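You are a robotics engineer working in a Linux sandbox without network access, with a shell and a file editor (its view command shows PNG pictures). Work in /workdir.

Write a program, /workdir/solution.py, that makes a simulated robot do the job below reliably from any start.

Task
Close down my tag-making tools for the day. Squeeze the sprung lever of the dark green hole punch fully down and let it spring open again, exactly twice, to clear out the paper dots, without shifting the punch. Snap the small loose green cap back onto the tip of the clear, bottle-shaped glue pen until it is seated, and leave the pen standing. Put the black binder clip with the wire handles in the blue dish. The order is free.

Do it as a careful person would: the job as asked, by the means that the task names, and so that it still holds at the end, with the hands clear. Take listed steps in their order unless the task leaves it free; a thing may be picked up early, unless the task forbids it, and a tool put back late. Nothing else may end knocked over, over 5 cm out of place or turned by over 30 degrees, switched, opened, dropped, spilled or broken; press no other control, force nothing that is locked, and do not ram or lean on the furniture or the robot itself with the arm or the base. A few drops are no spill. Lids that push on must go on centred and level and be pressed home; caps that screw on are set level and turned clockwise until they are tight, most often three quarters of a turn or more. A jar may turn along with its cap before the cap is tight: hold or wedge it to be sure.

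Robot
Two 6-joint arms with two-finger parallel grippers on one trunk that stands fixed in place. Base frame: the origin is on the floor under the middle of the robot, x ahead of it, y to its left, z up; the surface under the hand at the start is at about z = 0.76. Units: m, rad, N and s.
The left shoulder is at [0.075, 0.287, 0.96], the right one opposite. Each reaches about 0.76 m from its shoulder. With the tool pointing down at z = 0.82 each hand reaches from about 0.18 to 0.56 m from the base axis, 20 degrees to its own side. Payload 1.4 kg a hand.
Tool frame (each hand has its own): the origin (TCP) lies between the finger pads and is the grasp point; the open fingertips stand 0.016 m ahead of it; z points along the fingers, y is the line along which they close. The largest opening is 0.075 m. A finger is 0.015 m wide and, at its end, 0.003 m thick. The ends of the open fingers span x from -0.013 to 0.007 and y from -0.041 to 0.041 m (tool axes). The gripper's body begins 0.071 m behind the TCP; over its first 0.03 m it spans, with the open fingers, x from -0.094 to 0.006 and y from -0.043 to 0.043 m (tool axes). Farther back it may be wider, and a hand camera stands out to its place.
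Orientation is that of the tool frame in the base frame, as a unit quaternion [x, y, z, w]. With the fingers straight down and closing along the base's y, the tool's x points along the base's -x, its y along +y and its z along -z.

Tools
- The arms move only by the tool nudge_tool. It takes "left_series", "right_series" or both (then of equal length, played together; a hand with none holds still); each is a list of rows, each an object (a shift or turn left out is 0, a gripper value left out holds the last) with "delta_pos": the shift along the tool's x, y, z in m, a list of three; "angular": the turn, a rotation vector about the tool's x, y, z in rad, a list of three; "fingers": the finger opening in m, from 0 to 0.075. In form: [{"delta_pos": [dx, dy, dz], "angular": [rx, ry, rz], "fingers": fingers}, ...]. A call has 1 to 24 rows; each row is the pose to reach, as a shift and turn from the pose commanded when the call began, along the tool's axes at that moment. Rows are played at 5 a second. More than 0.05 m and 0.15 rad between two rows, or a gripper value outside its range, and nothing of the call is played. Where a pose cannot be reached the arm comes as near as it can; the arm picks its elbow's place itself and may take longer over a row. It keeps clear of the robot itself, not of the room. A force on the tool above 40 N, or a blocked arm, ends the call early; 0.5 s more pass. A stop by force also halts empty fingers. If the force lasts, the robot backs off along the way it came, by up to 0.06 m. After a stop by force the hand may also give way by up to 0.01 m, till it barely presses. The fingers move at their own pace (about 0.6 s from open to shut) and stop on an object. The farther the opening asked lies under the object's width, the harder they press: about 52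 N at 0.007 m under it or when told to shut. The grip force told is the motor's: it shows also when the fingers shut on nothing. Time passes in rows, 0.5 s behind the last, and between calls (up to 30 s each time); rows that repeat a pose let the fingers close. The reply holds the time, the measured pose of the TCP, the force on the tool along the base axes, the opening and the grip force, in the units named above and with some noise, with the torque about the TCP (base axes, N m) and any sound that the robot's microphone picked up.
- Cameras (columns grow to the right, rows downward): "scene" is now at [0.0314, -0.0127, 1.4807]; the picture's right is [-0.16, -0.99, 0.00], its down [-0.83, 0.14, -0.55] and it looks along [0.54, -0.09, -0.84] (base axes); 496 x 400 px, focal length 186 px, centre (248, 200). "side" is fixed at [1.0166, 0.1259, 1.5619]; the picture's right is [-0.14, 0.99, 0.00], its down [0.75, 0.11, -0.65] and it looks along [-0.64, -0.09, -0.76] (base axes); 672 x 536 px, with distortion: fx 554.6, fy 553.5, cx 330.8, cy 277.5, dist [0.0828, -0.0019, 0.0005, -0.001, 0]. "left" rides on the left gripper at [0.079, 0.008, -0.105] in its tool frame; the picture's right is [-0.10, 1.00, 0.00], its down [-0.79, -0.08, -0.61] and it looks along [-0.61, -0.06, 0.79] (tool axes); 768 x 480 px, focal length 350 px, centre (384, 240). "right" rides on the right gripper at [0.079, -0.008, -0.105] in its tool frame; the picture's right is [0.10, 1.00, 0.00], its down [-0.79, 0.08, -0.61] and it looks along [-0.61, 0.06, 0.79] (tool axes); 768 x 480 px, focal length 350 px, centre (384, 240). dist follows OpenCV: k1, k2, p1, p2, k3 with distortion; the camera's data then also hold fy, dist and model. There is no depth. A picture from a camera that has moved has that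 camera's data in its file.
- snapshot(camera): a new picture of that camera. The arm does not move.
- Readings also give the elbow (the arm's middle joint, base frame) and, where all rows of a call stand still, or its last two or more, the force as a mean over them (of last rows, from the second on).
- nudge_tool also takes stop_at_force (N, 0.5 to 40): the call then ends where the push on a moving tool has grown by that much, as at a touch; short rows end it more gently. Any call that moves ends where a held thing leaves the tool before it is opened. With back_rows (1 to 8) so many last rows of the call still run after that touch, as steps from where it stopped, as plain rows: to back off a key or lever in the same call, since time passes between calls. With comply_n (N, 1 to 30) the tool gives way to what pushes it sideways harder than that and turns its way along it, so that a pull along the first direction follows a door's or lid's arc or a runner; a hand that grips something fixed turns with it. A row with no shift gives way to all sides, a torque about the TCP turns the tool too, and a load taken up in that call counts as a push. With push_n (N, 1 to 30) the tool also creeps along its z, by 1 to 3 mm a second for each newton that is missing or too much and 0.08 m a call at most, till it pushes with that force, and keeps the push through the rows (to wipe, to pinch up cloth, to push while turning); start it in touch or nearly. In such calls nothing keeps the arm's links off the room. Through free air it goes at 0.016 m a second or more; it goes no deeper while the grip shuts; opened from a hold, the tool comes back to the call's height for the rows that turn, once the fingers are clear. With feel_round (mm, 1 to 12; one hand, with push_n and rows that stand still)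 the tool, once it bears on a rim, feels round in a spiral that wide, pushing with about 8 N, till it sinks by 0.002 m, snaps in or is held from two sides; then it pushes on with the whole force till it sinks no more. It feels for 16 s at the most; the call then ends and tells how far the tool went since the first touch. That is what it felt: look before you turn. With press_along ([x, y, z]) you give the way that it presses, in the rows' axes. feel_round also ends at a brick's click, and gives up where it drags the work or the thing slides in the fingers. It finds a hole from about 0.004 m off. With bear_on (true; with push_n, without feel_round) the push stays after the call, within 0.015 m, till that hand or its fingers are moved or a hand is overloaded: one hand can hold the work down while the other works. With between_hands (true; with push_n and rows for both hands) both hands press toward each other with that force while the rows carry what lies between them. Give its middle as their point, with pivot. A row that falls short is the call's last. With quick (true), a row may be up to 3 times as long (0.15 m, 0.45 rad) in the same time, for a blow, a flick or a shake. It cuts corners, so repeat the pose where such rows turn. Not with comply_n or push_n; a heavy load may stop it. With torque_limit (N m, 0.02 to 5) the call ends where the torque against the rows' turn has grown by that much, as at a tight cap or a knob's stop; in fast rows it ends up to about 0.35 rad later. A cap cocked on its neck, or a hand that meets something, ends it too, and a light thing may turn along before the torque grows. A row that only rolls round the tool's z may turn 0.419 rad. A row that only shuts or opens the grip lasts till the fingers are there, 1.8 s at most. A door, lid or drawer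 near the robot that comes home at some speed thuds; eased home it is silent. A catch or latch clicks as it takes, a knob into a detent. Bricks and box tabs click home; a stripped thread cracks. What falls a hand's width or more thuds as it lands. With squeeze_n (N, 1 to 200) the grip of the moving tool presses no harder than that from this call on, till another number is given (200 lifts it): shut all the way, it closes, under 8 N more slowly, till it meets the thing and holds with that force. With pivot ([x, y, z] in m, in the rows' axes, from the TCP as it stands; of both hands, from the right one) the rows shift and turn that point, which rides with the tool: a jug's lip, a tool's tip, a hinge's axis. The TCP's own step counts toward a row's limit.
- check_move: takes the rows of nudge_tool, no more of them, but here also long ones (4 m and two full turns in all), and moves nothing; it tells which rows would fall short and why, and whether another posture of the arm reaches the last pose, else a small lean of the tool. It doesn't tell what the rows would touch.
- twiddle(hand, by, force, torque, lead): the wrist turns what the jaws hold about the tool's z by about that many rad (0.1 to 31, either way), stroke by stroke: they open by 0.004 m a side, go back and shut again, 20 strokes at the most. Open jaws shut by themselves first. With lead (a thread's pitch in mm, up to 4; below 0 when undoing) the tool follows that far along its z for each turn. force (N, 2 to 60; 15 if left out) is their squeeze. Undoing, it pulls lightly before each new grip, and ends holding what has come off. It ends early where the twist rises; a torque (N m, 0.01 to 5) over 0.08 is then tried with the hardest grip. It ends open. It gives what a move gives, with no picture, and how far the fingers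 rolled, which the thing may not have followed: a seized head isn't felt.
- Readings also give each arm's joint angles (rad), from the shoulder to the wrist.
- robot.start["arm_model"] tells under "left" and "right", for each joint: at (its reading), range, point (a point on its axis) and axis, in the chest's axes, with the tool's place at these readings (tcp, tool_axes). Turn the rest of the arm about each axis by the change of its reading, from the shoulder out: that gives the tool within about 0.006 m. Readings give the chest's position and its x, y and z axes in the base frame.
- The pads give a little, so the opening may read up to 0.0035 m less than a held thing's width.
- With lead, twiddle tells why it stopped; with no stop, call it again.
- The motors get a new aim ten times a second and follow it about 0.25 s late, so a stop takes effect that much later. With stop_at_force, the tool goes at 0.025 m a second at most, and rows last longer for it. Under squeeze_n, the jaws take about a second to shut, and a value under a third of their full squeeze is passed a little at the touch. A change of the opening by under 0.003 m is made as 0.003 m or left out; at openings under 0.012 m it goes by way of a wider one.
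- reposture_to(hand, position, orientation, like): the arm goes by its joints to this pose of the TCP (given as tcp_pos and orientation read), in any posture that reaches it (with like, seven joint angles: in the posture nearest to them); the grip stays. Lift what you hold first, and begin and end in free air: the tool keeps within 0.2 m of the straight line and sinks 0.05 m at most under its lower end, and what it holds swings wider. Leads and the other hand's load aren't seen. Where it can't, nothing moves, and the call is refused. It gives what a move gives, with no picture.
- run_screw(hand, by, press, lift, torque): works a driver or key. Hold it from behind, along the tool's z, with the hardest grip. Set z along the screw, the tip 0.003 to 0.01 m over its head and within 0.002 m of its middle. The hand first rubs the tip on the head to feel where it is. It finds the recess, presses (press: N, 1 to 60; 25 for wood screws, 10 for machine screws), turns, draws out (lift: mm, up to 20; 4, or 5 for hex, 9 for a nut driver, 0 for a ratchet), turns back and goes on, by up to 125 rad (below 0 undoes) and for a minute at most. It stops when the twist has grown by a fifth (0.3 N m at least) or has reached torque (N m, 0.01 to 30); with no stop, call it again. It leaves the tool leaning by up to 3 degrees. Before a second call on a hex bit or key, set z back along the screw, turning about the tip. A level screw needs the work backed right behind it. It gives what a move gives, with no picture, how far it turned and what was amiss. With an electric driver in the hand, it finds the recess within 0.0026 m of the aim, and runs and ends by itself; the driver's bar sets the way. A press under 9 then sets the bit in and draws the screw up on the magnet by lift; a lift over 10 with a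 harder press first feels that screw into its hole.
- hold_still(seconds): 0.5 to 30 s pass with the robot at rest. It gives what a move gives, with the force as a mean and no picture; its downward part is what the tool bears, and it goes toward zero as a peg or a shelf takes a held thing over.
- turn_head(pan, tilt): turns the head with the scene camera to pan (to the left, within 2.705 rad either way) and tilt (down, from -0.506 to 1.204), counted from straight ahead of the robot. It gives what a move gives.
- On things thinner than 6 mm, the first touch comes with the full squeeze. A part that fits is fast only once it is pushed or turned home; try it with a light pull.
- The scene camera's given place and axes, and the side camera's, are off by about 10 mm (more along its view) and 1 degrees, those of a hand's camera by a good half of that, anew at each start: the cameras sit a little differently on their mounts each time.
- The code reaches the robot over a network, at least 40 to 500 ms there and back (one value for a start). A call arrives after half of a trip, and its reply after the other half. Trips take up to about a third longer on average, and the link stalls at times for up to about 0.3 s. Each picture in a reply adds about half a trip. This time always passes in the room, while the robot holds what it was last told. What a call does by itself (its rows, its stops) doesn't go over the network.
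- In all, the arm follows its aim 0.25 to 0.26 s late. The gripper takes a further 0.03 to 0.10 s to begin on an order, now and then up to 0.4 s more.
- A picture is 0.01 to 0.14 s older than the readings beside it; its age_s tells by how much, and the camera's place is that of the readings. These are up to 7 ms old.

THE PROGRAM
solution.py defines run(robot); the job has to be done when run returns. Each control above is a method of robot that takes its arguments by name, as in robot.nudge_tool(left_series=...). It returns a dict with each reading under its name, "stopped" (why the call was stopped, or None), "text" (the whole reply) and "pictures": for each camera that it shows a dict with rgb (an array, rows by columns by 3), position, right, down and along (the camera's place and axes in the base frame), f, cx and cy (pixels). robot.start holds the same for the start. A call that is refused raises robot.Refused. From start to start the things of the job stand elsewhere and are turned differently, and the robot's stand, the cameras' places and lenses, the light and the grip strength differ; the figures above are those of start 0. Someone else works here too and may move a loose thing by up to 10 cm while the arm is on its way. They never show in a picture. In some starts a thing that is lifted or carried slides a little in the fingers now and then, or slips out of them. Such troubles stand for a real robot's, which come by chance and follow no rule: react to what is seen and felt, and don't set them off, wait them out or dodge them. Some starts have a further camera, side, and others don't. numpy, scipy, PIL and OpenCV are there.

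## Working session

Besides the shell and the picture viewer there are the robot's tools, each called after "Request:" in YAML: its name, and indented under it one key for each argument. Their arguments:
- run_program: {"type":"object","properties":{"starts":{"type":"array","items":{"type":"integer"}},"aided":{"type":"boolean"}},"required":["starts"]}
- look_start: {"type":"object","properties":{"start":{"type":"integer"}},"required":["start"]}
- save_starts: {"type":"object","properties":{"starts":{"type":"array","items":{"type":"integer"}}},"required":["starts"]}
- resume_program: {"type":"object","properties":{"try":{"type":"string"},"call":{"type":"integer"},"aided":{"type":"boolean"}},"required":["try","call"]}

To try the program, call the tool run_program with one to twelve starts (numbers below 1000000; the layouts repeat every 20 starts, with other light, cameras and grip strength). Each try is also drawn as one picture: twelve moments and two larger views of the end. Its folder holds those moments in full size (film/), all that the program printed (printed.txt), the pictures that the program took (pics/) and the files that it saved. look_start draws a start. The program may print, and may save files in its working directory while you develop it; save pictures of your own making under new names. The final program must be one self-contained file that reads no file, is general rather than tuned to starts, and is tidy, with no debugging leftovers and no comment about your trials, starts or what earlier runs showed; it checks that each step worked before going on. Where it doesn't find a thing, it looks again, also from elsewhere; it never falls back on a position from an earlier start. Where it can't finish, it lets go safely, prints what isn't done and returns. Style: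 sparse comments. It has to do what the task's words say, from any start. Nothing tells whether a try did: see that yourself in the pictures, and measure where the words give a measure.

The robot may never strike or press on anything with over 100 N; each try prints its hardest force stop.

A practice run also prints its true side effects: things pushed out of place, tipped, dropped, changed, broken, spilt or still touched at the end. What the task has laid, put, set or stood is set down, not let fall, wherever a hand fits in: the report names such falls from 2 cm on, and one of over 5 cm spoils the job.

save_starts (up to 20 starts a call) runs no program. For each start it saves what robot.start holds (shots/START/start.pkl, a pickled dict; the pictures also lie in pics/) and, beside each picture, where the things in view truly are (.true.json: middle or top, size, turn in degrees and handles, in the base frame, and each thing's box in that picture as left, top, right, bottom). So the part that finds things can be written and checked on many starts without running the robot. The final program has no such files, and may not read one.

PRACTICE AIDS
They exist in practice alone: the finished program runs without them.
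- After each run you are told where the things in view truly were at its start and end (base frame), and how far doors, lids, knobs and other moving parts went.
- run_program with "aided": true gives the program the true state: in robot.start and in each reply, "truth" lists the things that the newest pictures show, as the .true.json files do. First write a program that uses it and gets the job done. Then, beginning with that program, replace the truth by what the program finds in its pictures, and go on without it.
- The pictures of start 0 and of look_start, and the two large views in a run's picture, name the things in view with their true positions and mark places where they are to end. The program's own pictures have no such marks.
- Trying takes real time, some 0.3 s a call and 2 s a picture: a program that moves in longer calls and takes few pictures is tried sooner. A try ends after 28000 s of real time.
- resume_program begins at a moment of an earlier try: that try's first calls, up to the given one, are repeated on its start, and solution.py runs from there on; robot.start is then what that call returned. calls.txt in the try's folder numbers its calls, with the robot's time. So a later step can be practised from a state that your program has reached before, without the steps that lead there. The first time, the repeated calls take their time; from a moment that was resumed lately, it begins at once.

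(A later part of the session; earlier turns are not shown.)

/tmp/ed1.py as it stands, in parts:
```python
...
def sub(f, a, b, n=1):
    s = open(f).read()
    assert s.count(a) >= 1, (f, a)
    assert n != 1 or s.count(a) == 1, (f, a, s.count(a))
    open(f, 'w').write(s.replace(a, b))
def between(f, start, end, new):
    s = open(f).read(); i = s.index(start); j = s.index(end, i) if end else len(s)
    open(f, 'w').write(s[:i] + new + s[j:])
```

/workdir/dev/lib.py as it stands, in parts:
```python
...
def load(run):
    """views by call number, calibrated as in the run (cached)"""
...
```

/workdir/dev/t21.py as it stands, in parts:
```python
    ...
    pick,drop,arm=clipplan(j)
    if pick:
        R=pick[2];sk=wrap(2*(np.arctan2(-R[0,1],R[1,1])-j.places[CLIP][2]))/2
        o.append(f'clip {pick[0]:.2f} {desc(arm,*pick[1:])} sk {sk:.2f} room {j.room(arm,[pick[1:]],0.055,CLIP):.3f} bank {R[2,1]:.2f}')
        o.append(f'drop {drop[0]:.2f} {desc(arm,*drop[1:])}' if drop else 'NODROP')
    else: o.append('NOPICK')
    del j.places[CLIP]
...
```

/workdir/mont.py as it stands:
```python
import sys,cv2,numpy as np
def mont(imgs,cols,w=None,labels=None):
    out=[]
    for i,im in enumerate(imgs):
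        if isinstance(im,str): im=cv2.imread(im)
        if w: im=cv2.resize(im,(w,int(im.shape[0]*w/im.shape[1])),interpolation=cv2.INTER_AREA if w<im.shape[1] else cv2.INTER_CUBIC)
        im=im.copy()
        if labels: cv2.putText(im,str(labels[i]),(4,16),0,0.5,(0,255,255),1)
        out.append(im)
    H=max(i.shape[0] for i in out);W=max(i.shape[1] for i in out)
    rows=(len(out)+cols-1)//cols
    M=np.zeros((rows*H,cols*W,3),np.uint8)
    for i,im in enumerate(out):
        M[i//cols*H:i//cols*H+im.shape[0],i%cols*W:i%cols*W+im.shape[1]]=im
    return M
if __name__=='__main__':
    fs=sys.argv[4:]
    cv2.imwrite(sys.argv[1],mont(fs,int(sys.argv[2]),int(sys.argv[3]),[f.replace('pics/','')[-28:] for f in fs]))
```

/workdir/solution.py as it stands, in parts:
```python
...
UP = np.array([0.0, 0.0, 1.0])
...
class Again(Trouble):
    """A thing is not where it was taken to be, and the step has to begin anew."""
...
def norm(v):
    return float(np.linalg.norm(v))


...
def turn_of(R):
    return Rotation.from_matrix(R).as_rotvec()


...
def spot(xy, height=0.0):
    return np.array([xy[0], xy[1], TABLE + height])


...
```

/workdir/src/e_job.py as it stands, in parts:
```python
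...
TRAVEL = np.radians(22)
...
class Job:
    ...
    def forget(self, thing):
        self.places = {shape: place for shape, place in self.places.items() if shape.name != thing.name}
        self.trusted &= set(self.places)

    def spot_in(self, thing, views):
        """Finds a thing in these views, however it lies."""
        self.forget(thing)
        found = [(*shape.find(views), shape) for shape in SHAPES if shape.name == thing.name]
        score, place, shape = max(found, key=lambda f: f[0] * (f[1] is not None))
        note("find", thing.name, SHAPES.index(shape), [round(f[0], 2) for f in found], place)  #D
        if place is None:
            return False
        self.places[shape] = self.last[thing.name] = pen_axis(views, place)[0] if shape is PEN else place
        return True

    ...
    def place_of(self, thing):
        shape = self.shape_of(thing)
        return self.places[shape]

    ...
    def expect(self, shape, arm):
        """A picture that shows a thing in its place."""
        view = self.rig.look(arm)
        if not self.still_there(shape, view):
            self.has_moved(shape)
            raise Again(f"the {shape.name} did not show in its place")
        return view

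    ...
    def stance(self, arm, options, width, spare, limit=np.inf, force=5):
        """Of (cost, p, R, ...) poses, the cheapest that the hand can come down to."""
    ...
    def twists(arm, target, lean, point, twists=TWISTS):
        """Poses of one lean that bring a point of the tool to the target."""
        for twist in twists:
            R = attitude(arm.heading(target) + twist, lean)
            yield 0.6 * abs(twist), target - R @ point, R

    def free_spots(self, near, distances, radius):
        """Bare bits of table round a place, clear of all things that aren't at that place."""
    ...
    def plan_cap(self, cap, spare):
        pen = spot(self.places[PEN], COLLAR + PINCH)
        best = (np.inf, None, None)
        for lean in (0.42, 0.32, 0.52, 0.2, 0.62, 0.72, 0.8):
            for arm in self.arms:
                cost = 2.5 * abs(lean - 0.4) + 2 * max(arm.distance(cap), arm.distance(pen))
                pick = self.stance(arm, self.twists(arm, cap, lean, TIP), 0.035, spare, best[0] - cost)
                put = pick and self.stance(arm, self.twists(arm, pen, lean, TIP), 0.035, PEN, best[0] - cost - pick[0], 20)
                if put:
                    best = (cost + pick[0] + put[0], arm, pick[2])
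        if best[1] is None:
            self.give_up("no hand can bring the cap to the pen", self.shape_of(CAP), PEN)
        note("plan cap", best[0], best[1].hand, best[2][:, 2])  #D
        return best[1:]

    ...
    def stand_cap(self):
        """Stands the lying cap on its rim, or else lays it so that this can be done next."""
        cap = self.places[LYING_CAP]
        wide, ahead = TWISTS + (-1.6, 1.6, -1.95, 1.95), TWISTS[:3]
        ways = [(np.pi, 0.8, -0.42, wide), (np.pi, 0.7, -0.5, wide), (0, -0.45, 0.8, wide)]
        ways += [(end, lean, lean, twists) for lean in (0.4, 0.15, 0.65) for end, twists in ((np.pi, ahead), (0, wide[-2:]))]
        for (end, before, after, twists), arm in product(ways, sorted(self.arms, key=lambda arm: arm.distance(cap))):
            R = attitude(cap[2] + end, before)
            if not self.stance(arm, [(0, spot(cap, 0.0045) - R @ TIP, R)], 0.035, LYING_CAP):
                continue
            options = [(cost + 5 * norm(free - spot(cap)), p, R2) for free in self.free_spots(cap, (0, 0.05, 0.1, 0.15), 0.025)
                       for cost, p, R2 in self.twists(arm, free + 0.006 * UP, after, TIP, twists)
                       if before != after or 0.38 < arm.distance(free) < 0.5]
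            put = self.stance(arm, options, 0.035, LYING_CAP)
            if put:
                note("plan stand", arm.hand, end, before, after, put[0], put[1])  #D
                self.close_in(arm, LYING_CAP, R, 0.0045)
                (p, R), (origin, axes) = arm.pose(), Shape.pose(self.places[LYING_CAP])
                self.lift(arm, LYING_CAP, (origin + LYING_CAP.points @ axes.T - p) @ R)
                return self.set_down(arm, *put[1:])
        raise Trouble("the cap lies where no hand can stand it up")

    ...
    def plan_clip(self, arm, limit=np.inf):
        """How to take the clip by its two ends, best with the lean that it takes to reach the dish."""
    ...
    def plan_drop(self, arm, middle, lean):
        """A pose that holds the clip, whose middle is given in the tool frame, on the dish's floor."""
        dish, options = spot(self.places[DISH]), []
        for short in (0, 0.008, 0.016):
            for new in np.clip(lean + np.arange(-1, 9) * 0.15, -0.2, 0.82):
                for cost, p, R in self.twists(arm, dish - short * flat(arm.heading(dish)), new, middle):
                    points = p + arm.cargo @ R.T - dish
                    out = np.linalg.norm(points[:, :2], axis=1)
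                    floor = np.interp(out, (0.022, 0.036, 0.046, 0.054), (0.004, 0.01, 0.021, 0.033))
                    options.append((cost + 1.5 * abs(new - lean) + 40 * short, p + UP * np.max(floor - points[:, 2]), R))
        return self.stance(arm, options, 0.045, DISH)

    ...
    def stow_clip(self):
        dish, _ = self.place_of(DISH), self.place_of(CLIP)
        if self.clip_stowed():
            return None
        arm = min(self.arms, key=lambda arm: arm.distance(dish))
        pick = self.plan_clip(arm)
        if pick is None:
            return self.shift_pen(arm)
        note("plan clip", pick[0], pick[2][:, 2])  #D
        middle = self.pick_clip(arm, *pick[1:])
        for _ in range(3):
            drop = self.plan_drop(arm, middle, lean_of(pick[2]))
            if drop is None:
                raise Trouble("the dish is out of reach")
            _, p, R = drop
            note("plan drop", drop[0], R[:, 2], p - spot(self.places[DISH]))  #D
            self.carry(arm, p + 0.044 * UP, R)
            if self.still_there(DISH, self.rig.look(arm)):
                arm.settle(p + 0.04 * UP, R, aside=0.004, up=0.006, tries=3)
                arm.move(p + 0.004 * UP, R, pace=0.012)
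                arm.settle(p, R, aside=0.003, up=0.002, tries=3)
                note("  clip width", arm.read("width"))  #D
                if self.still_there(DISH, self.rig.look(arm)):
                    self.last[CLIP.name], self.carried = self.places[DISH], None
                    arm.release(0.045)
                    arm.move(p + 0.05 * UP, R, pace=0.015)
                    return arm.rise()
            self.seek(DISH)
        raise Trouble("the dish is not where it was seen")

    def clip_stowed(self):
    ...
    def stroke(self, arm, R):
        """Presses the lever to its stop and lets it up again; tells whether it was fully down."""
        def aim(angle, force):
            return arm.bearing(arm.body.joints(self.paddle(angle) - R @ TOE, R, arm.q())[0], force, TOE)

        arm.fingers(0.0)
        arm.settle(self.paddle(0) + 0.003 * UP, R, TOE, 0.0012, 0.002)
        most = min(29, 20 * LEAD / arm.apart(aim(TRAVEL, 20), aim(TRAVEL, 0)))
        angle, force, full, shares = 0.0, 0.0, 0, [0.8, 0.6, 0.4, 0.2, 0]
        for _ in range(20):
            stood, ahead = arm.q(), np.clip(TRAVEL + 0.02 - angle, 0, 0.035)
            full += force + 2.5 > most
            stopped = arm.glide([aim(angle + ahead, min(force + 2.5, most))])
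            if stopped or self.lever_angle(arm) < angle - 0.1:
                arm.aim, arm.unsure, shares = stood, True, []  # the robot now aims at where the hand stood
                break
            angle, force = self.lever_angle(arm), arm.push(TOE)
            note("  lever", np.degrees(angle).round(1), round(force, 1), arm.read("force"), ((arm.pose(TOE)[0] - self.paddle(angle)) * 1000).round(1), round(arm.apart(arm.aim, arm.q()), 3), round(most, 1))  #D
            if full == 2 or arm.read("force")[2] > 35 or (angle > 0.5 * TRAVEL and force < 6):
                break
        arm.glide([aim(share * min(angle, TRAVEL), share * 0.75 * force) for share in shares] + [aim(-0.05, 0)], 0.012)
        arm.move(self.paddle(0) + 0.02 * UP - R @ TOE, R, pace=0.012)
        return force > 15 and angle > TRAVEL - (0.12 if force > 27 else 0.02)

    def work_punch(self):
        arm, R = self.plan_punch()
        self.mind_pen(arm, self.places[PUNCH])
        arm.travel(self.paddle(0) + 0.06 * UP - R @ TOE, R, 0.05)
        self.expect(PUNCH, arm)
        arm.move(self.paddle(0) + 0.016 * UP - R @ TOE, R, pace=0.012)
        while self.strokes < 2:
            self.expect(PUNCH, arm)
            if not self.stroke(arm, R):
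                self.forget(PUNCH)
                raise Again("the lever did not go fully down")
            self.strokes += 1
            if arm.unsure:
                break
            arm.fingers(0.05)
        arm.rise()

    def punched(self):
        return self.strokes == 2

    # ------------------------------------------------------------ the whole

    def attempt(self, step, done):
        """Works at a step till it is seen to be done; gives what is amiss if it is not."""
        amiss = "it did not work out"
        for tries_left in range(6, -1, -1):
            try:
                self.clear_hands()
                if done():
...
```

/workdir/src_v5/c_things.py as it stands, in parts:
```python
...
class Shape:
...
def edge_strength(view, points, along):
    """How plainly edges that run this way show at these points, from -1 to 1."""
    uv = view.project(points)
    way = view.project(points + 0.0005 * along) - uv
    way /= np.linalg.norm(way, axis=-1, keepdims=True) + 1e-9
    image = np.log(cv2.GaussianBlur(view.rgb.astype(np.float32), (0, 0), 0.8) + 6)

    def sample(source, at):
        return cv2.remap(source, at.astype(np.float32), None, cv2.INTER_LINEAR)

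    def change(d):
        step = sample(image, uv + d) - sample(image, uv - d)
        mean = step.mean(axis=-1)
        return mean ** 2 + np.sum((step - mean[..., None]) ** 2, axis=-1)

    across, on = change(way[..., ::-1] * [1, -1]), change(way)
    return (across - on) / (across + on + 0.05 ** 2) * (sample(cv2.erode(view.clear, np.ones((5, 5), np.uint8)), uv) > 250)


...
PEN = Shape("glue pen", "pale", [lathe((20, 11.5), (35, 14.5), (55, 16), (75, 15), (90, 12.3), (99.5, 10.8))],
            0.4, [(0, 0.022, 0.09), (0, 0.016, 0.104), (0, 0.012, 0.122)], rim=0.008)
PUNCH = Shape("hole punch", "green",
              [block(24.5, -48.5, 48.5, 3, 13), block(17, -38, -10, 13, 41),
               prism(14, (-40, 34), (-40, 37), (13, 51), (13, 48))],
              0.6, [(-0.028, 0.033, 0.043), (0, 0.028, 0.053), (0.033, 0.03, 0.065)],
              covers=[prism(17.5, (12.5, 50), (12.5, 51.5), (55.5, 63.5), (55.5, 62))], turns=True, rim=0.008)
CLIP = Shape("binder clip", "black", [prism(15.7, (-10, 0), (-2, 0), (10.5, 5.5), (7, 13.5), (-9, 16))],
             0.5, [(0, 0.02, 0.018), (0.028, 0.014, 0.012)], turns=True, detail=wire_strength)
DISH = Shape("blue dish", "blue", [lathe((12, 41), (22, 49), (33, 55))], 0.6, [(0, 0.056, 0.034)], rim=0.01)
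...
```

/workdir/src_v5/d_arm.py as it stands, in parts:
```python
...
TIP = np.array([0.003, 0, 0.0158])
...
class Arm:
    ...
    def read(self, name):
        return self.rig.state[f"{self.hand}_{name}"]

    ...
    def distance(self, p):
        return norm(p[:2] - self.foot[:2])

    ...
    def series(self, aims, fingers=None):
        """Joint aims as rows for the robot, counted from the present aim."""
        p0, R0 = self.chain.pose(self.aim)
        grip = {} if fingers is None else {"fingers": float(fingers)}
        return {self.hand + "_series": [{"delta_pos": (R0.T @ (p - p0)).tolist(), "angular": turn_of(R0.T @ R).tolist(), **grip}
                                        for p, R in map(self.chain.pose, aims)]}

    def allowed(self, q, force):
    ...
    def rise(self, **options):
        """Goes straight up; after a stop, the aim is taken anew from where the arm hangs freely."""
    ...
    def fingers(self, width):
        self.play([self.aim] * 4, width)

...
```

```bash
cd /workdir && cat > /tmp/e62.py <<'EOF'
exec(open('/tmp/ed1.py').read())
f='src/e_job.py'
between(f,"        while self.strokes < 2:","    # ------------------------------------------------------------ the whole",'''        self.expect(PUNCH, arm)
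        while self.strokes < 2:
            down = self.stroke(arm, R)
            self.strokes += down
            if not down or arm.unsure:
                self.forget(PUNCH)
                raise Again("the lever did not go smoothly down to its stop")
            arm.fingers(0.05)
            self.expect(PUNCH, arm)
        arm.rise()

    def punched(self):
        """Whether the lever has been down twice, and the punch has been seen with it up again."""
        self.place_of(PUNCH)
        return self.strokes == 2

''')
sub(f,"        return force > 15 and angle > TRAVEL - (0.12 if force > 27 else 0.02)","        return bool(force > 15 and angle > TRAVEL - (0.12 if force > 27 else 0.02))")
sub(f,'''                put = pick and self.stance(arm, self.twists(arm, pen, lean, TIP), 0.035, PEN, best[0] - cost - pick[0], 20)
                if put:
                    best = (cost + pick[0] + put[0], arm, pick[2])
''','''                if pick:
                    cost += pick[0]
                    put = self.stance(arm, self.twists(arm, pen, lean, TIP), 0.035, PEN, best[0] - cost, 20)
                    best = (cost + put[0], arm, pick[2]) if put else best
''')
sub(f,'''        ways += [(end, lean, lean, twists) for lean in (0.4, 0.15, 0.65) for end, twists in ((np.pi, ahead), (0, wide[-2:]))]
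''','''        for lean in (0.4, 0.15, 0.65):
            ways += [(np.pi, lean, lean, ahead), (0, lean, lean, wide[-2:])]
''')
sub(f,'''            options = [(cost + 5 * norm(free - spot(cap)), p, R2) for free in self.free_spots(cap, (0, 0.05, 0.1, 0.15), 0.025)
''','''            options = [(cost + 5 * norm(free - spot(cap)), p, R2)
                       for free in self.free_spots(cap, (0, 0.05, 0.1, 0.15), 0.025)
''')
sub(f,'''                    options.append((cost + 1.5 * abs(new - lean) + 40 * short, p + UP * np.max(floor - points[:, 2]), R))
''','''                    cost += 1.5 * abs(new - lean) + 40 * short
                    options.append((cost, p + UP * np.max(floor - points[:, 2]), R))
''')
sub(f,'''        dish, _ = self.place_of(DISH), self.place_of(CLIP)
        if self.clip_stowed():
''','''        self.place_of(CLIP)
        if self.clip_stowed():
''')
sub(f,'''        arm = min(self.arms, key=lambda arm: arm.distance(dish))
        pick = self.plan_clip(arm)
''','''        arm = min(self.arms, key=lambda arm: arm.distance(self.places[DISH]))
        pick = self.plan_clip(arm)
''')
f='src/d_arm.py'
sub(f,'''        return {self.hand + "_series": [{"delta_pos": (R0.T @ (p - p0)).tolist(), "angular": turn_of(R0.T @ R).tolist(), **grip}
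                                        for p, R in map(self.chain.pose, aims)]}
''','''        rows = [{"delta_pos": (R0.T @ (p - p0)).tolist(), "angular": turn_of(R0.T @ R).tolist(), **grip}
                for p, R in map(self.chain.pose, aims)]
        return {self.hand + "_series": rows}
''')
f='src/c_things.py'
sub(f,'''    return (across - on) / (across + on + 0.05 ** 2) * (sample(cv2.erode(view.clear, np.ones((5, 5), np.uint8)), uv) > 250)
''','''    clear = sample(cv2.erode(view.clear, np.ones((5, 5), np.uint8)), uv) > 250
    return clear * (across - on) / (across + on + 0.05 ** 2)
''')
EOF
python3 /tmp/e62.py && ./build.sh final && awk 'length>120{print FILENAME": "FNR": "length}' solution.py; cat > dev/lint.py <<'EOF'
import ast,builtins,re
src=open('solution.py').read();t=ast.parse(src)
top={n.name for n in t.body if isinstance(n,(ast.FunctionDef,ast.ClassDef))}
for n in t.body:
    if isinstance(n,ast.Assign): top|={x.id for a in n.targets for x in ast.walk(a) if isinstance(x,ast.Name)}
    if isinstance(n,(ast.Import,ast.ImportFrom)): top|={(a.asname or a.name) for a in n.names}
for name in top:
    if len(re.findall(r'\b'+name+r'\b',src))<2: print('unused top',name)
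for f in ast.walk(t):
    if isinstance(f,ast.FunctionDef):
        if len(re.findall(r'\b'+f.name+r'\b',src))<2 and not f.name.startswith('__'): print('unused fn',f.name)
        st={x.id for x in ast.walk(f) if isinstance(x,ast.Name) and isinstance(x.ctx,ast.Store)}|{a.arg for x in ast.walk(f) if isinstance(x,ast.arguments) for a in x.args}
        ld={x.id for x in ast.walk(f) if isinstance(x,ast.Name) and isinstance(x.ctx,ast.Load)}
        if st-ld-{'_','self'}: print(f.name,'unused',st-ld-{'_','self'})
for a in set(re.findall(r'self\.(\w+)',src)):
    if len(re.findall(r'\b'+a+r'\b',src))<2: print('attr',a)
allst={x.id for x in ast.walk(t) if isinstance(x,ast.Name) and isinstance(x.ctx,ast.Store)}|{a.arg for a in ast.walk(t) if isinstance(a,ast.arg)}|{f.name for f in ast.walk(t) if isinstance(f,ast.FunctionDef)}|{h.name for h in ast.walk(t) if isinstance(h,ast.ExceptHandler)}
print('undefined',{x.id for x in ast.walk(t) if isinstance(x,ast.Name)}-allst-top-set(dir(builtins)))
EOF
python3 dev/lint.py
```

```text
spot_in unused {'score'}
undefined set()
```

```bash
cd /workdir && sed -i 's/        score, place, shape = max(found/        _, place, shape = max(found/' src/e_job.py && cat dev/drop.py && ./build.sh dev/rec.py dev/drop.py
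```

```text
_lift = Job.lift
_dropped = set()
def _drop(self, arm, shape, cargo):
    _lift(self, arm, shape, cargo)
    if shape.name in _dropped: return
    _dropped.add(shape.name)
    rng = np.random.default_rng(int(abs(self.rig.robot.start['left_force'][0]) * 1000 + arm.q()[0] * 1e3) % 9999)
    p, R = arm.pose(); h = rng.uniform(0.02, 0.1)
    arm.move(p + h * UP, R)
    note('DROP', shape.name, round(h + 0.03, 3))
    held, arm.held = arm.held, 0
    arm.fingers(0.05); arm.held = held
    arm.fingers(0.0)
Job.lift = _drop
```

Request:
run_program:
  starts: [3,11,13,19]
  aided: true

```text
start 3: the program ran to its end; ended at 496 s after 269 calls; force stops 0; side effects: none; picture: runs/029_start3/film.png
truly, at the start (base frame, m): punch lever middle [0.262, -0.191, 0.81], turned to -0.0 degrees (shut 0.0, open 22.0); glue pen middle [0.438, -0.061, 0.817], turned -107.0 degrees; binder clip middle [0.351, 0.071, 0.768], turned -72.0 degrees; blue sorting dish middle [0.535, 0.25, 0.776], turned -57.0 degrees; one-hole punch middle [0.251, -0.18, 0.78], turned -135.0 degrees; cap of the glue pen middle [0.41, -0.014, 0.769], turned -135.0 degrees; cream hang card with a checked header middle [0.511, -0.235, 0.762], turned -130.0 degrees; stapler arm middle [0.39, -0.359, 0.774], turned to -0.0 degrees (shut 0.0, open 7.0); staple magazine middle [0.373, -0.373, 0.774], turned to -0.0 degrees (shut 0.0, open 4.0); plain white card middle [0.538, -0.244, 0.76], turned -142.0 degrees; rose-gold stapler middle [0.366, -0.382, 0.774], turned -32.0 degrees; blue side tab of the game carton middle [0.591, -0.14, 0.772], turned to -0.0 degrees (shut -5.0, open 150.0); brown kraft card middle [0.404, -0.388, 0.76], turned -101.0 degrees;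 aged tan card middle [0.477, -0.356, 0.761], turned -180.0 degrees; windmill postage stamp middle [0.587, -0.266, 0.762], turned -131.0 degrees; strip of tape backing middle [0.485, -0.381, 0.762], its own corners [[0.486, -0.366, 0.763], [0.475, -0.392, 0.762], [0.482, -0.396, 0.762], [0.493, -0.368, 0.763]], 100% lying open
truly, at the end (base frame, m): punch lever middle [0.262, -0.191, 0.81], turned to -0.0 degrees (shut 0.0, open 22.0); glue pen middle [0.439, -0.062, 0.817], turned -107.0 degrees; binder clip middle [0.539, 0.248, 0.772], turned -95.0 degrees; blue sorting dish middle [0.535, 0.25, 0.776], turned -57.0 degrees; rose-gold stapler middle [0.366, -0.382, 0.774], turned -32.0 degrees; art brush middle [0.279, -0.612, 0.765], turned -45.0 degrees; pale yellow card middle [0.385, -0.495, 0.76], turned -141.0 degrees; staple magazine middle [0.373, -0.373, 0.774], turned to -0.0 degrees (shut 0.0, open 4.0); stapler arm middle [0.39, -0.359, 0.774], turned to -0.0 degrees (shut 0.0, open 7.0); cut-out tea card middle [0.417, -0.555, 0.764], turned -149.0 degrees; brown kraft card middle [0.404, -0.388, 0.76], turned -101.0 degrees; narrow dust flap of the white box middle [0.482, -0.515, 0.81], turned to -0.0 degrees (shut 155.0, open 0.0); open white scrap box middle [0.442, -0.565, 0.782], turned -139.0 degrees; piece of inked corrugated board middle [0.479, -0.486, 0.762], turned -135.0 degrees; strip of peeled liner middle [0.475, -0.496, 0.764], turned -152.0 degrees; cut-out ticket card middle [0.455, -0.595, 0.764], turned -123.0 degrees
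truly, parts that move: punch lever turns from 0 (shut) to 22 (open) degrees: -0 at the start, -0 to 22 on the way, -0 at the end; stapler arm turns from 0 (shut) to 7 (open) degrees: -0 at the start, -0 to -0 on the way, -0 at the end; staple magazine turns from 0 (shut) to 4 (open) degrees: -0 at the start, -0 to -0 on the way, -0 at the end; blue side tab of the game carton turns from -5 (shut) to 150 (open) degrees: -0 at the start, -0 to -0 on the way, -0 at the end; narrow dust flap of the white box turns from 155 (shut) to 0 (open) degrees: -0 at the start, -0 to -0 on the way, -0 at the end; barcode flap of the game carton turns from -5 (shut) to 150 (open) degrees: -0 at the start, -0 to -0 on the way, -0 at the end

start 11: the program ran to its end; ended at 387 s after 249 calls; force stops 0; side effects: none; picture: runs/029_start11/film.png
truly, at the start (base frame, m): punch lever middle [0.333, -0.191, 0.81], turned to -0.0 degrees (shut 0.0, open 22.0); glue pen middle [0.484, -0.078, 0.817], turned -177.0 degrees; binder clip middle [0.452, 0.066, 0.768], turned -134.0 degrees; blue sorting dish middle [0.532, 0.134, 0.776], turned 154.0 degrees; one-hole punch middle [0.322, -0.18, 0.78], turned -135.0 degrees; cap of the glue pen middle [0.481, -0.014, 0.769], turned -135.0 degrees; stapler arm middle [0.461, -0.359, 0.774], turned to -0.0 degrees (shut 0.0, open 7.0); staple magazine middle [0.444, -0.373, 0.774], turned to -0.0 degrees (shut 0.0, open 4.0); rose-gold stapler middle [0.437, -0.382, 0.774], turned -32.0 degrees; cream hang card with a checked header middle [0.582, -0.235, 0.762], turned -130.0 degrees; brown kraft card middle [0.475, -0.388, 0.76], turned -101.0 degrees; plain white card middle [0.608, -0.244, 0.76], turned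 -142.0 degrees; aged tan card middle [0.547, -0.356, 0.761], turned -180.0 degrees; strip of white gauze middle [0.223, -0.477, 0.761], its own corners [[0.257, -0.412, 0.761], [0.16, -0.521, 0.76], [0.187, -0.544, 0.76], [0.283, -0.434, 0.762]], 96% lying open; blue side tab of the game carton middle [0.662, -0.139, 0.772], turned to -0.0 degrees (shut -5.0, open 150.0); strip of tape backing middle [0.555, -0.381, 0.762], its own corners [[0.557, -0.366, 0.763], [0.546, -0.392, 0.762], [0.552, -0.396, 0.762], [0.564, -0.368, 0.763]], 100% lying open
truly, at the end (base frame, m): punch lever middle [0.333, -0.191, 0.81], turned to -0.0 degrees (shut 0.0, open 22.0); glue pen middle [0.485, -0.079, 0.817], turned -176.0 degrees; binder clip middle [0.536, 0.13, 0.772], turned -109.0 degrees; blue sorting dish middle [0.532, 0.134, 0.776], turned 154.0 degrees; strip of white gauze middle [0.223, -0.477, 0.761], its own corners [[0.257, -0.412, 0.761], [0.16, -0.521, 0.76], [0.187, -0.544, 0.76], [0.283, -0.434, 0.762]], 96% lying open; art brush middle [0.35, -0.612, 0.765], turned -45.0 degrees; rose-gold stapler middle [0.437, -0.382, 0.774], turned -32.0 degrees; staple magazine middle [0.444, -0.373, 0.774], turned to -0.0 degrees (shut 0.0, open 4.0); pale yellow card middle [0.456, -0.495, 0.76], turned -141.0 degrees; stapler arm middle [0.461, -0.359, 0.774], turned to -0.0 degrees (shut 0.0, open 7.0); brown kraft card middle [0.475, -0.388, 0.76], turned -101.0 degrees; cut-out tea card middle [0.488, -0.555, 0.764], turned -149.0 degrees; open white scrap box middle [0.513, -0.565, 0.782], turned -139.0 degrees; narrow dust flap of the white box middle [0.553, -0.515, 0.81], turned to -0.0 degrees (shut 155.0, open 0.0); one-hole punch middle [0.322, -0.18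, 0.78], turned -135.0 degrees; piece of inked corrugated board middle [0.55, -0.486, 0.762], turned -135.0 degrees
truly, parts that move: punch lever turns from 0 (shut) to 22 (open) degrees: -0 at the start, -0 to 22 on the way, -0 at the end; stapler arm turns from 0 (shut) to 7 (open) degrees: -0 at the start, -0 to -0 on the way, -0 at the end; staple magazine turns from 0 (shut) to 4 (open) degrees: -0 at the start, -0 to -0 on the way, -0 at the end; blue side tab of the game carton turns from -5 (shut) to 150 (open) degrees: -0 at the start, -0 to -0 on the way, -0 at the end; narrow dust flap of the white box turns from 155 (shut) to 0 (open) degrees: -0 at the start, -0 to -0 on the way, -0 at the end; barcode flap of the game carton turns from -5 (shut) to 150 (open) degrees: -0 at the start, -0 to -0 on the way, -0 at the end

start 13: the program ran to its end; ended at 363 s after 232 calls; force stops 0; side effects: none; picture: runs/029_start13/film.png
truly, at the start (base frame, m): punch lever middle [0.297, -0.226, 0.81], turned to -0.0 degrees (shut 0.0, open 22.0); glue pen middle [0.385, -0.194, 0.817], turned 170.0 degrees; binder clip middle [0.503, 0.148, 0.768], turned -91.0 degrees; blue sorting dish middle [0.643, 0.127, 0.776], turned 49.0 degrees; one-hole punch middle [0.286, -0.216, 0.78], turned -135.0 degrees; cap of the glue pen middle [0.445, -0.049, 0.769], turned -135.0 degrees; stapler arm middle [0.426, -0.394, 0.774], turned to -0.0 degrees (shut 0.0, open 7.0); staple magazine middle [0.408, -0.408, 0.774], turned to -0.0 degrees (shut 0.0, open 4.0); cream hang card with a checked header middle [0.547, -0.27, 0.762], turned -130.0 degrees; rose-gold stapler middle [0.402, -0.417, 0.774], turned -32.0 degrees; plain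 white card middle [0.573, -0.279, 0.76], turned -142.0 degrees; brown kraft card middle [0.439, -0.424, 0.76], turned -101.0 degrees; blue side tab of the game carton middle [0.626, -0.175, 0.772], turned to -0.0 degrees (shut -5.0, open 150.0); aged tan card middle [0.512, -0.391, 0.761], turned -180.0 degrees; strip of tape backing middle [0.52, -0.416, 0.762], its own corners [[0.522, -0.402, 0.763], [0.51, -0.427, 0.762], [0.517, -0.432, 0.762], [0.528, -0.404, 0.763]], 100% lying open; windmill postage stamp middle [0.622, -0.301, 0.762], turned -131.0 degrees
truly, at the end (base frame, m): punch lever middle [0.297, -0.226, 0.81], turned to -0.0 degrees (shut 0.0, open 22.0); glue pen middle [0.386, -0.195, 0.817], turned 171.0 degrees; binder clip middle [0.647, 0.125, 0.772], turned -107.0 degrees; blue sorting dish middle [0.643, 0.127, 0.776], turned 49.0 degrees; strip of white gauze middle [0.187, -0.513, 0.761], its own corners [[0.221, -0.447, 0.761], [0.124, -0.556, 0.76], [0.152, -0.579, 0.76], [0.248, -0.469, 0.762]], 96% lying open; rose-gold stapler middle [0.402, -0.417, 0.774], turned -32.0 degrees; staple magazine middle [0.408, -0.408, 0.774], turned to -0.0 degrees (shut 0.0, open 4.0); pale yellow card middle [0.421, -0.531, 0.76], turned -141.0 degrees; stapler arm middle [0.426, -0.394, 0.774], turned to -0.0 degrees (shut 0.0, open 7.0); art brush middle [0.315, -0.647, 0.765], turned -45.0 degrees; brown kraft card middle [0.439, -0.424, 0.76], turned -101.0 degrees; cut-out tea card middle [0.452, -0.59, 0.764], turned -149.0 degrees; narrow dust flap of the white box middle [0.518, -0.551, 0.81], turned to -0.0 degrees (shut 155.0, open 0.0); open white scrap box middle [0.477, -0.601, 0.782], turned -139.0 degrees; cap of the glue pen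 middle [0.386, -0.195, 0.87], turned -148.0 degrees; piece of inked corrugated board middle [0.515, -0.522, 0.762], turned -135.0 degrees
truly, parts that move: punch lever turns from 0 (shut) to 22 (open) degrees: -0 at the start, -0 to 22 on the way, -0 at the end; stapler arm turns from 0 (shut) to 7 (open) degrees: -0 at the start, -0 to -0 on the way, -0 at the end; staple magazine turns from 0 (shut) to 4 (open) degrees: -0 at the start, -0 to -0 on the way, -0 at the end; blue side tab of the game carton turns from -5 (shut) to 150 (open) degrees: -0 at the start, -0 to -0 on the way, -0 at the end; narrow dust flap of the white box turns from 155 (shut) to 0 (open) degrees: -0 at the start, -0 to -0 on the way, -0 at the end; barcode flap of the game carton turns from -5 (shut) to 150 (open) degrees: -0 at the start, -0 to -0 on the way, -0 at the end

start 19: the program ran to its end; ended at 530 s after 290 calls; force stops 0; side effects: glue pen/cap tipped; picture: runs/029_start19/film.png
truly, at the start (base frame, m): punch lever middle [0.333, -0.191, 0.81], turned to -0.0 degrees (shut 0.0, open 22.0); glue pen middle [0.462, -0.144, 0.817], turned 3.0 degrees; binder clip middle [0.526, 0.082, 0.768], turned 74.0 degrees; blue sorting dish middle [0.614, 0.158, 0.776], turned 48.0 degrees; one-hole punch middle [0.322, -0.18, 0.78], turned -135.0 degrees; staple magazine middle [0.444, -0.373, 0.774], turned to -0.0 degrees (shut 0.0, open 4.0); stapler arm middle [0.461, -0.359, 0.774], turned to -0.0 degrees (shut 0.0, open 7.0); rose-gold stapler middle [0.437, -0.382, 0.774], turned -32.0 degrees; brown kraft card middle [0.475, -0.388, 0.76], turned -101.0 degrees; cap of the glue pen middle [0.481, -0.014, 0.769], turned -135.0 degrees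; cream hang card with a checked header middle [0.582, -0.235, 0.762], turned -130.0 degrees; aged tan card middle [0.547, -0.356, 0.761], turned -180.0 degrees; strip of tape backing middle [0.555, -0.381, 0.762], its own corners [[0.557, -0.366, 0.763], [0.546, -0.392, 0.762], [0.552, -0.396, 0.762], [0.564, -0.368, 0.763]], 100% lying open; plain white card middle [0.608, -0.244, 0.76], turned -142.0 degrees; strip of white gauze middle [0.223, -0.477, 0.761], its own corners [[0.257, -0.412, 0.761], [0.16, -0.521, 0.76], [0.187, -0.544, 0.76], [0.283, -0.434, 0.762]], 96% lying open; pale yellow card middle [0.456, -0.495, 0.76], turned -141.0 degrees
truly, at the end (base frame, m): punch lever middle [0.333, -0.191, 0.81], turned to -0.0 degrees (shut 0.0, open 22.0); glue pen middle [0.462, -0.144, 0.817], turned 3.0 degrees; binder clip middle [0.606, 0.157, 0.772], turned 74.0 degrees; blue sorting dish middle [0.613, 0.158, 0.776], turned 48.0 degrees; strip of white gauze middle [0.223, -0.477, 0.761], its own corners [[0.257, -0.412, 0.761], [0.16, -0.521, 0.76], [0.187, -0.544, 0.76], [0.283, -0.434, 0.762]], 96% lying open; art brush middle [0.35, -0.612, 0.765], turned -45.0 degrees; rose-gold stapler middle [0.437, -0.382, 0.774], turned -32.0 degrees; staple magazine middle [0.444, -0.373, 0.774], turned to -0.0 degrees (shut 0.0, open 4.0); pale yellow card middle [0.456, -0.495, 0.76], turned -141.0 degrees; stapler arm middle [0.461, -0.359, 0.774], turned to -0.0 degrees (shut 0.0, open 7.0); brown kraft card middle [0.475, -0.388, 0.76], turned -101.0 degrees; cut-out tea card middle [0.488, -0.555, 0.764], turned -149.0 degrees; open white scrap box middle [0.512, -0.565, 0.782], turned -139.0 degrees; narrow dust flap of the white box middle [0.553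, -0.515, 0.81], turned to -0.0 degrees (shut 155.0, open 0.0); piece of inked corrugated board middle [0.55, -0.486, 0.762], turned -135.0 degrees; strip of peeled liner middle [0.545, -0.497, 0.764], turned -152.0 degrees
truly, parts that move: punch lever turns from 0 (shut) to 22 (open) degrees: -0 at the start, -0 to 22 on the way, -0 at the end; staple magazine turns from 0 (shut) to 4 (open) degrees: -0 at the start, -0 to -0 on the way, -0 at the end; stapler arm turns from 0 (shut) to 7 (open) degrees: -0 at the start, -0 to -0 on the way, -0 at the end; narrow dust flap of the white box turns from 155 (shut) to 0 (open) degrees: -0 at the start, -0 to -0 on the way, -0 at the end; barcode flap of the game carton turns from -5 (shut) to 150 (open) degrees: -0 at the start, -0 to -0 on the way, -0 at the end; blue side tab of the game carton turns from -5 (shut) to 150 (open) degrees: -0 at the start, -0 to -0 on the way, -0 at the end
Not done: capping the glue pen (the cap is nowhere to be seen).
```

```bash
cd /workdir && python3 sumry.py 029 | cut -c1-1800; grep -n -E "TRUE|DROP|find|plan|AGAIN|TROUB" runs/029_start19/notes.txt | sed -n '22,62p' | sed -E "s/'glue p'.*'cap of'/cap/; s/\{'glue p.*\}/nocap/" | cut -c1-170
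```

```text
029_start3 minlink 4|cap:0.87, 0.76, 0.6|pen:0.72|punch:0.84|clip:0.88|dish:0.82|cap 2.354|@57 DROP cap 0.054|@59 AGAIN it slipped out of the fingers|@67 cap:0.87, 0.73, 0.6[ 0.3977 -0.0049 0. ]|cap 2.435|snap@10.5|@125 capped 0.92 1.0 [ 1.1 -0.5 0. ]|clip 0.20|@142 DROP binder clip 0.068|@144 AGAIN it slipped out of the fingers|blk0.0|@154 clip:0.84[0.3755 0.0967 0.2927]|clip 0.17|@164 check binder clip 0.0 1.0 [0. 0. 0.] 0.0|@172 clip:0.88[0.3784 0.0121 0.311 ]|@172 AGAIN the binder clip did not show in its place|clip 0.70|drop 0.0|@194 low|blk0.73|punch 0.7 R|T|L24.2/30.1|T|L24.1/29.7|@265 capped 0.92 1.0 [-0.1 0.2 0. ]|blk0.73
029_start11 minlink 4|cap:0.89, 0.74, 0.6|pen:0.72|punch:0.86|clip:0.85|dish:0.89|cap 2.527|@58 DROP cap 0.063|@60 AGAIN it slipped out of the fingers|@68 cap:0.89, 0.74, 0.6[ 0.4985 -0.01 0. ]|cap 2.593|@89 held 0.98 [-0. -1.7] 0.0109 0.89|snap@7.5|@120 capped 0.89 1.0 [ 1.6 -0.6 0. ]|clip 0.51|@137 DROP binder clip 0.06|@139 AGAIN it slipped out of the fingers|blk0.0|@148 clip:0.88[0.4788 0.0575 5.5281]|clip 0.84|@157 check binder clip 0.0 1.0 [0. 0. 0.] 0.0|@164 clip:0.9[0.4061 0.0441 5.5299]|@164 AGAIN the binder clip did not show in its place|clip 0.02|drop 0.0|@179 low|blk0.68|punch 0.9 R|T|L24.1/30.0|T|L24.1/29.7|@245 capped 0.89 1.0 [ 0.2 -0.1 0. ]|blk0.7
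029_start13 minlink 5|cap:0.88, 0.76, 0.6|pen:0.71|punch:0.88|clip:0.87|dish:0.9|cap 0.960 R|@56 held 0.98 [ 0.7 -1.6] 0.0112 0.95|@58 DROP cap 0.098|@59 REPLY ['heard: thud']|@60 AGAIN it slipped out of the fingers|@67 cap:0.89, 0.74, 0.6[ 0.4365 -0.0469 0. ]|cap 0.957 R|snap@10.5|@119 capped 0.91 1.0 [ 0.6 -0.4 0. ]|clip 0.16|@132 DROP binder clip 0.051|@134 AGAIN it slipped out of the fingers|blk0.0|@143 clip:0.91[0.4788 0.1513 6.2455]|clip 0.16|drop 0.0|@156 low|blk0.55|@169 REPLY ["right hand would fall short: row 8 (row 8: the arm would meet the robot's body; short by 0.012 m and 0.035 rad; no clear posture reaches the last pose from here; it does with the tool turned by [-0.227, 0.14|@170 REPLY ["right hand would fall short: row 8 (row 8: the arm would meet the robot's body; short by 0.018 m and 0.052 rad; no clear posture reaches the last pose from here; it does with the tool turned by [-0.175, 0.19|@171 REPLY ["right hand would fall short: row 8 (row 8: the arm would meet the robot's body; short by 0.029 m and 0.087 rad; no clear posture reaches the last pose from here; it does with the tool turned by [-0.244, 0.07|punch 1.3 R|@177 BLIND hole punch|@179 check hole punch 0.92 0.27 [-0.8 0.4 95.4] 0.89|T|L25.4/30.0|@201 check hole punch 0.91 0.22 [-0.6 0.3 98.3] 0.88|T|L25.4/29.9|@225 check hole punch 0.92 0.22 [-0.7 0.4 96.8] 0.88|@228 capped 0.91 1.0 [-0.2 -0.1 0. ]|blk0.56
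029_start19 minlink 4|cap:0.89, 0.77, 0.6|pen:0.79|punch:0.86|clip:0.79|dish:0.89|cap 1.053 R|@56 DROP cap 0.106|@57 REPLY ['heard: thud']|@58 AGAIN it slipped out of the fingers|@65 cap:0.87, 0.73, 0.6[ 0.4723 -0.0213 0. ]|cap 1.045 R|@89 REPLY ['heard: thud, thud', 'stopped in row 3 (right hand): the held thing left the tool; the commanded pose is now the measured one']|@90 AGAIN it slipped out of the fingers|@97 cap:0.6, 0.6, 0.6None|@113 cap:0.6, 0.6, 0.6None|@130 cap:0.6, 0.6, 0.6None|@130 TROUBLE the cap is nowhere to be seen|clip 0.53|@149 DROP binder clip 0.059|@151 AGAIN it slipped out of the fingers|blk0.0|@160 clip:0.89[0.5162 0.0785 2.8541]|clip 0.03|drop 0.22|@179 low|blk0.97|punch 0.8 R|T|L26.4/30.3|T|L26.5/30.0|@254 cap:0.6, 0.6, 0.6None|@270 cap:0.6, 0.6, 0.6None|@287 cap:0.6, 0.6, 0.6None|@287 TROUBLE the cap is nowhere to be seen|blk0.92
23:[38] plan cap 1.0535884714590447 right [ 0.3376  0.2286 -0.9131]
24:[40]   TRUE {cap: ([0.481, -0.014, 0.769], [0.014, 0.014, 0.019], -135.0)}
26:[44]   TRUE {cap: ([0.481, -0.014, 0.769], [0.014, 0.014, 0.019], -135.0)}
28:[46]   TRUE {cap: ([0.481, -0.014, 0.769], [0.014, 0.014, 0.019], -135.0)}
30:[48]   TRUE {cap: ([0.481, -0.014, 0.769], [0.014, 0.014, 0.019], -135.0)}
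33:[54]   TRUE {cap: ([0.481, -0.015, 0.77], [0.014, 0.014, 0.019], -134.0)}
35:[56] DROP cap 0.106
37:[58] AGAIN it slipped out of the fingers
38:[61]   TRUE {cap: ([0.478, -0.017, 0.769], [0.014, 0.014, 0.019], -134.0)}
39:[63]   TRUE {cap: ([0.478, -0.017, 0.769], [0.014, 0.014, 0.019], -134.0)}
40:[65]   TRUE {cap: ([0.478, -0.017, 0.769], [0.014, 0.014, 0.019], -134.0)}
41:[65] find cap 0 [np.float64(0.87), np.float64(0.73), 0.6] [ 0.4723 -0.0213  0.    ]
42:[69] plan cap 1.0453742870111782 right [ 0.338   0.2281 -0.9131]
43:[71]   TRUE {cap: ([0.478, -0.017, 0.769], [0.014, 0.014, 0.019], -134.0)}
45:[75]   TRUE {cap: ([0.478, -0.017, 0.769], [0.014, 0.014, 0.019], -134.0)}
47:[77]   TRUE {cap: ([0.478, -0.017, 0.769], [0.014, 0.014, 0.019], -134.0)}
49:[79]   TRUE {cap: ([0.478, -0.017, 0.769], [0.014, 0.014, 0.019], -134.0)}
52:[85]   TRUE {cap: ([0.477, -0.017, 0.77], [0.014, 0.014, 0.019], -133.0)}
55:[90] AGAIN it slipped out of the fingers
56:[93]   TRUE nocap
57:[95]   TRUE nocap
58:[97]   TRUE nocap
59:[97] find cap 0 [0.6, 0.6, 0.6] None
60:[99]   TRUE nocap
61:[101]   TRUE nocap
62:[103]   TRUE nocap
63:[105]   TRUE nocap
64:[107]   TRUE nocap
65:[109]   TRUE nocap
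66:[111]   TRUE nocap
67:[113]   TRUE nocap
68:[113] find cap 0 [0.6, 0.6, 0.6] None
69:[116]   TRUE nocap
70:[118]   TRUE nocap
71:[120]   TRUE nocap
72:[122]   TRUE nocap
73:[124]   TRUE nocap
74:[126]   TRUE nocap
75:[128]   TRUE nocap
76:[130]   TRUE nocap
77:[130] find cap 0 [0.6, 0.6, 0.6] None
```

```bash
cd /workdir && grep -E '^\[(8[0-9]|9[01])\]' runs/029_start19/notes.txt | grep -v TRUE | cut -c1-200; sed -n '82,94p' runs/029_start19/calls.txt | cut -c1-160; ls runs/029_start19 runs/029_start19/film; cat > dev/t53.py <<'EOF'
from lib import *
L=pickle.load(open('runs/029_start19/log.pkl','rb'))
for i in list(range(53,59))+list(range(83,92)):
    n,kw,r=L[i]
    print(i,n,len(kw.get('right_series',[])),{k:v for k,v in kw.items() if 'series' not in k},r.get('t'),r.get('right_tcp_pos'),r.get('right_width'),r.get('right_grasp_force'),r.get('right_force'))
print(L[89][2]['text'])
print(np.array([x['delta_pos']+x['angular'] for x in L[89][1]['right_series']]))
EOF
cd dev && python3 t53.py
```

```text
[82]   settle 3 [-0.6 -0.   0.8 -0.9  4.3 -0.1]
[85]   held 0.98 [ 0.3 -0.8] 0.0115 0.97
[89] REPLY ['heard: thud, thud', 'stopped in row 3 (right hand): the held thing left the tool; the commanded pose is now the measured one']
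[90] AGAIN it slipped out of the fingers
82 156.7 s nudge_tool
83 160.0 s nudge_tool
84 161.6 s nudge_tool
85 161.9 s snapshot
86 164.6 s nudge_tool
87 164.9 s check_move
88 167.0 s nudge_tool
89 168.7 s nudge_tool
90 170.5 s hold_still
91 172.3 s hold_still
92 174.7 s nudge_tool
93 175.0 s snapshot
94 178.3 s nudge_tool
runs/029_start19:
calls.txt
film
film.png
log.pkl
notes.txt
pics
printed.txt
solution.py

runs/029_start19/film:
00_0s.png
01_24s.png
02_52s.png
03_96s.png
04_121s.png
05_152s.png
06_178s.png
07_226s.png
08_288s.png
09_359s.png
10_446s.png
11_530s.png
53 nudge_tool 4 {'squeeze_n': 200} 108.6 [0.4756, -0.0063, 0.786] 0.011 49.7 [-0.6, 0.4, 2.3]
54 snapshot 0 {'camera': 'right'} None None None None None
55 nudge_tool 5 {} 111.7 [0.4746, -0.0076, 0.8136] 0.011 50.2 [-0.2, -0.1, -3.0]
56 nudge_tool 4 {} 113.4 [0.4731, -0.0102, 0.8872] 0.011 50.3 [-1.2, -0.3, -2.1]
57 nudge_tool 4 {} 115.2 [0.4735, -0.01, 0.8877] 0.05 0.0 [3.9, 3.0, -1.6]
58 nudge_tool 4 {} 117.0 [0.4741, -0.0096, 0.8892] 0.0 38.7 [3.4, 2.7, 0.4]
83 nudge_tool 4 {'squeeze_n': 15} 160.0 [0.4736, -0.009, 0.7854] 0.0118 17.2 [-4.0, -2.7, 0.6]
84 nudge_tool 4 {'squeeze_n': 200} 161.6 [0.474, -0.0089, 0.7855] 0.0115 48.8 [-1.7, -1.1, 1.4]
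85 snapshot 0 {'camera': 'right'} None None None None None
86 nudge_tool 5 {} 164.6 [0.4736, -0.0098, 0.8151] 0.0115 49.3 [1.5, 2.2, -1.0]
87 check_move 8 {} None None None None None
88 nudge_tool 6 {} 167.0 [0.4726, -0.0121, 0.936] 0.0115 49.7 [0.5, 0.6, -1.9]
89 nudge_tool 6 {} 168.7 [0.4734, -0.0701, 0.9401] 0.0 38.6 [3.0, 2.0, -0.6]
90 hold_still 0 {'seconds': 1.0} 170.5 [0.4732, -0.0697, 0.94] 0.0 38.6 [0.1, 0.3, 0.3]
91 hold_still 0 {'seconds': 1.0} 172.3 [0.4732, -0.0697, 0.94] 0.0 39.0 [0.1, -0.3, -1.3]
t: 168.7
left_tcp_pos: [0.2486, 0.4744, 0.989]
left_orientation: [-0.394, 0.918, 0.02, 0.044]
left_force: [-0.1, -0.2, 0.4]
left_torque: [-0.01, 0.03, -0.04]
left_width: 0.075
left_grasp_force: 0.1
left_joint angles: [-0.752, 0.021, 0.0, 1.758, 1.267, 1.578, 0.061]
left_elbow: [0.0791, 0.317, 1.224]
right_tcp_pos: [0.4734, -0.0701, 0.9401]
right_orientation: [-0.257, 0.938, 0.065, 0.222]
right_force: [3.0, 2.0, -0.6]
right_torque: [-0.01, -0.02, -0.02]
right_width: 0.0
right_grasp_force: 38.6
right_joint angles: [0.503, 0.525, 0.0, 1.34, 0.81, 1.546, -0.028]
right_elbow: [0.194, -0.2269, 1.1881]
right joints allow a turn about the tool's z of: [2.094, -2.094]
chest position: [-0.0002, 0.0003, 0.9602]
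chest axes: [[1.0, 0.0, 0.0], [0.0, 1.0, 0.0], [0.0, 0.0, 1.0]]
head pan, tilt: [-0.105, 0.892]
heard: thud, thud
stopped in row 3 (right hand): the held thing left the tool; the commanded pose is now the measured one
[[ 0.012 -0.022 -0.008  0.024 -0.001  0.04 ]
 [ 0.027 -0.043 -0.016  0.047 -0.002  0.081]
 [ 0.043 -0.062 -0.024  0.071 -0.002  0.121]
 [ 0.061 -0.08  -0.031  0.095 -0.003  0.162]
 [ 0.081 -0.095 -0.039  0.119 -0.004  0.202]
 [ 0.081 -0.095 -0.039  0.119 -0.004  0.202]]
```

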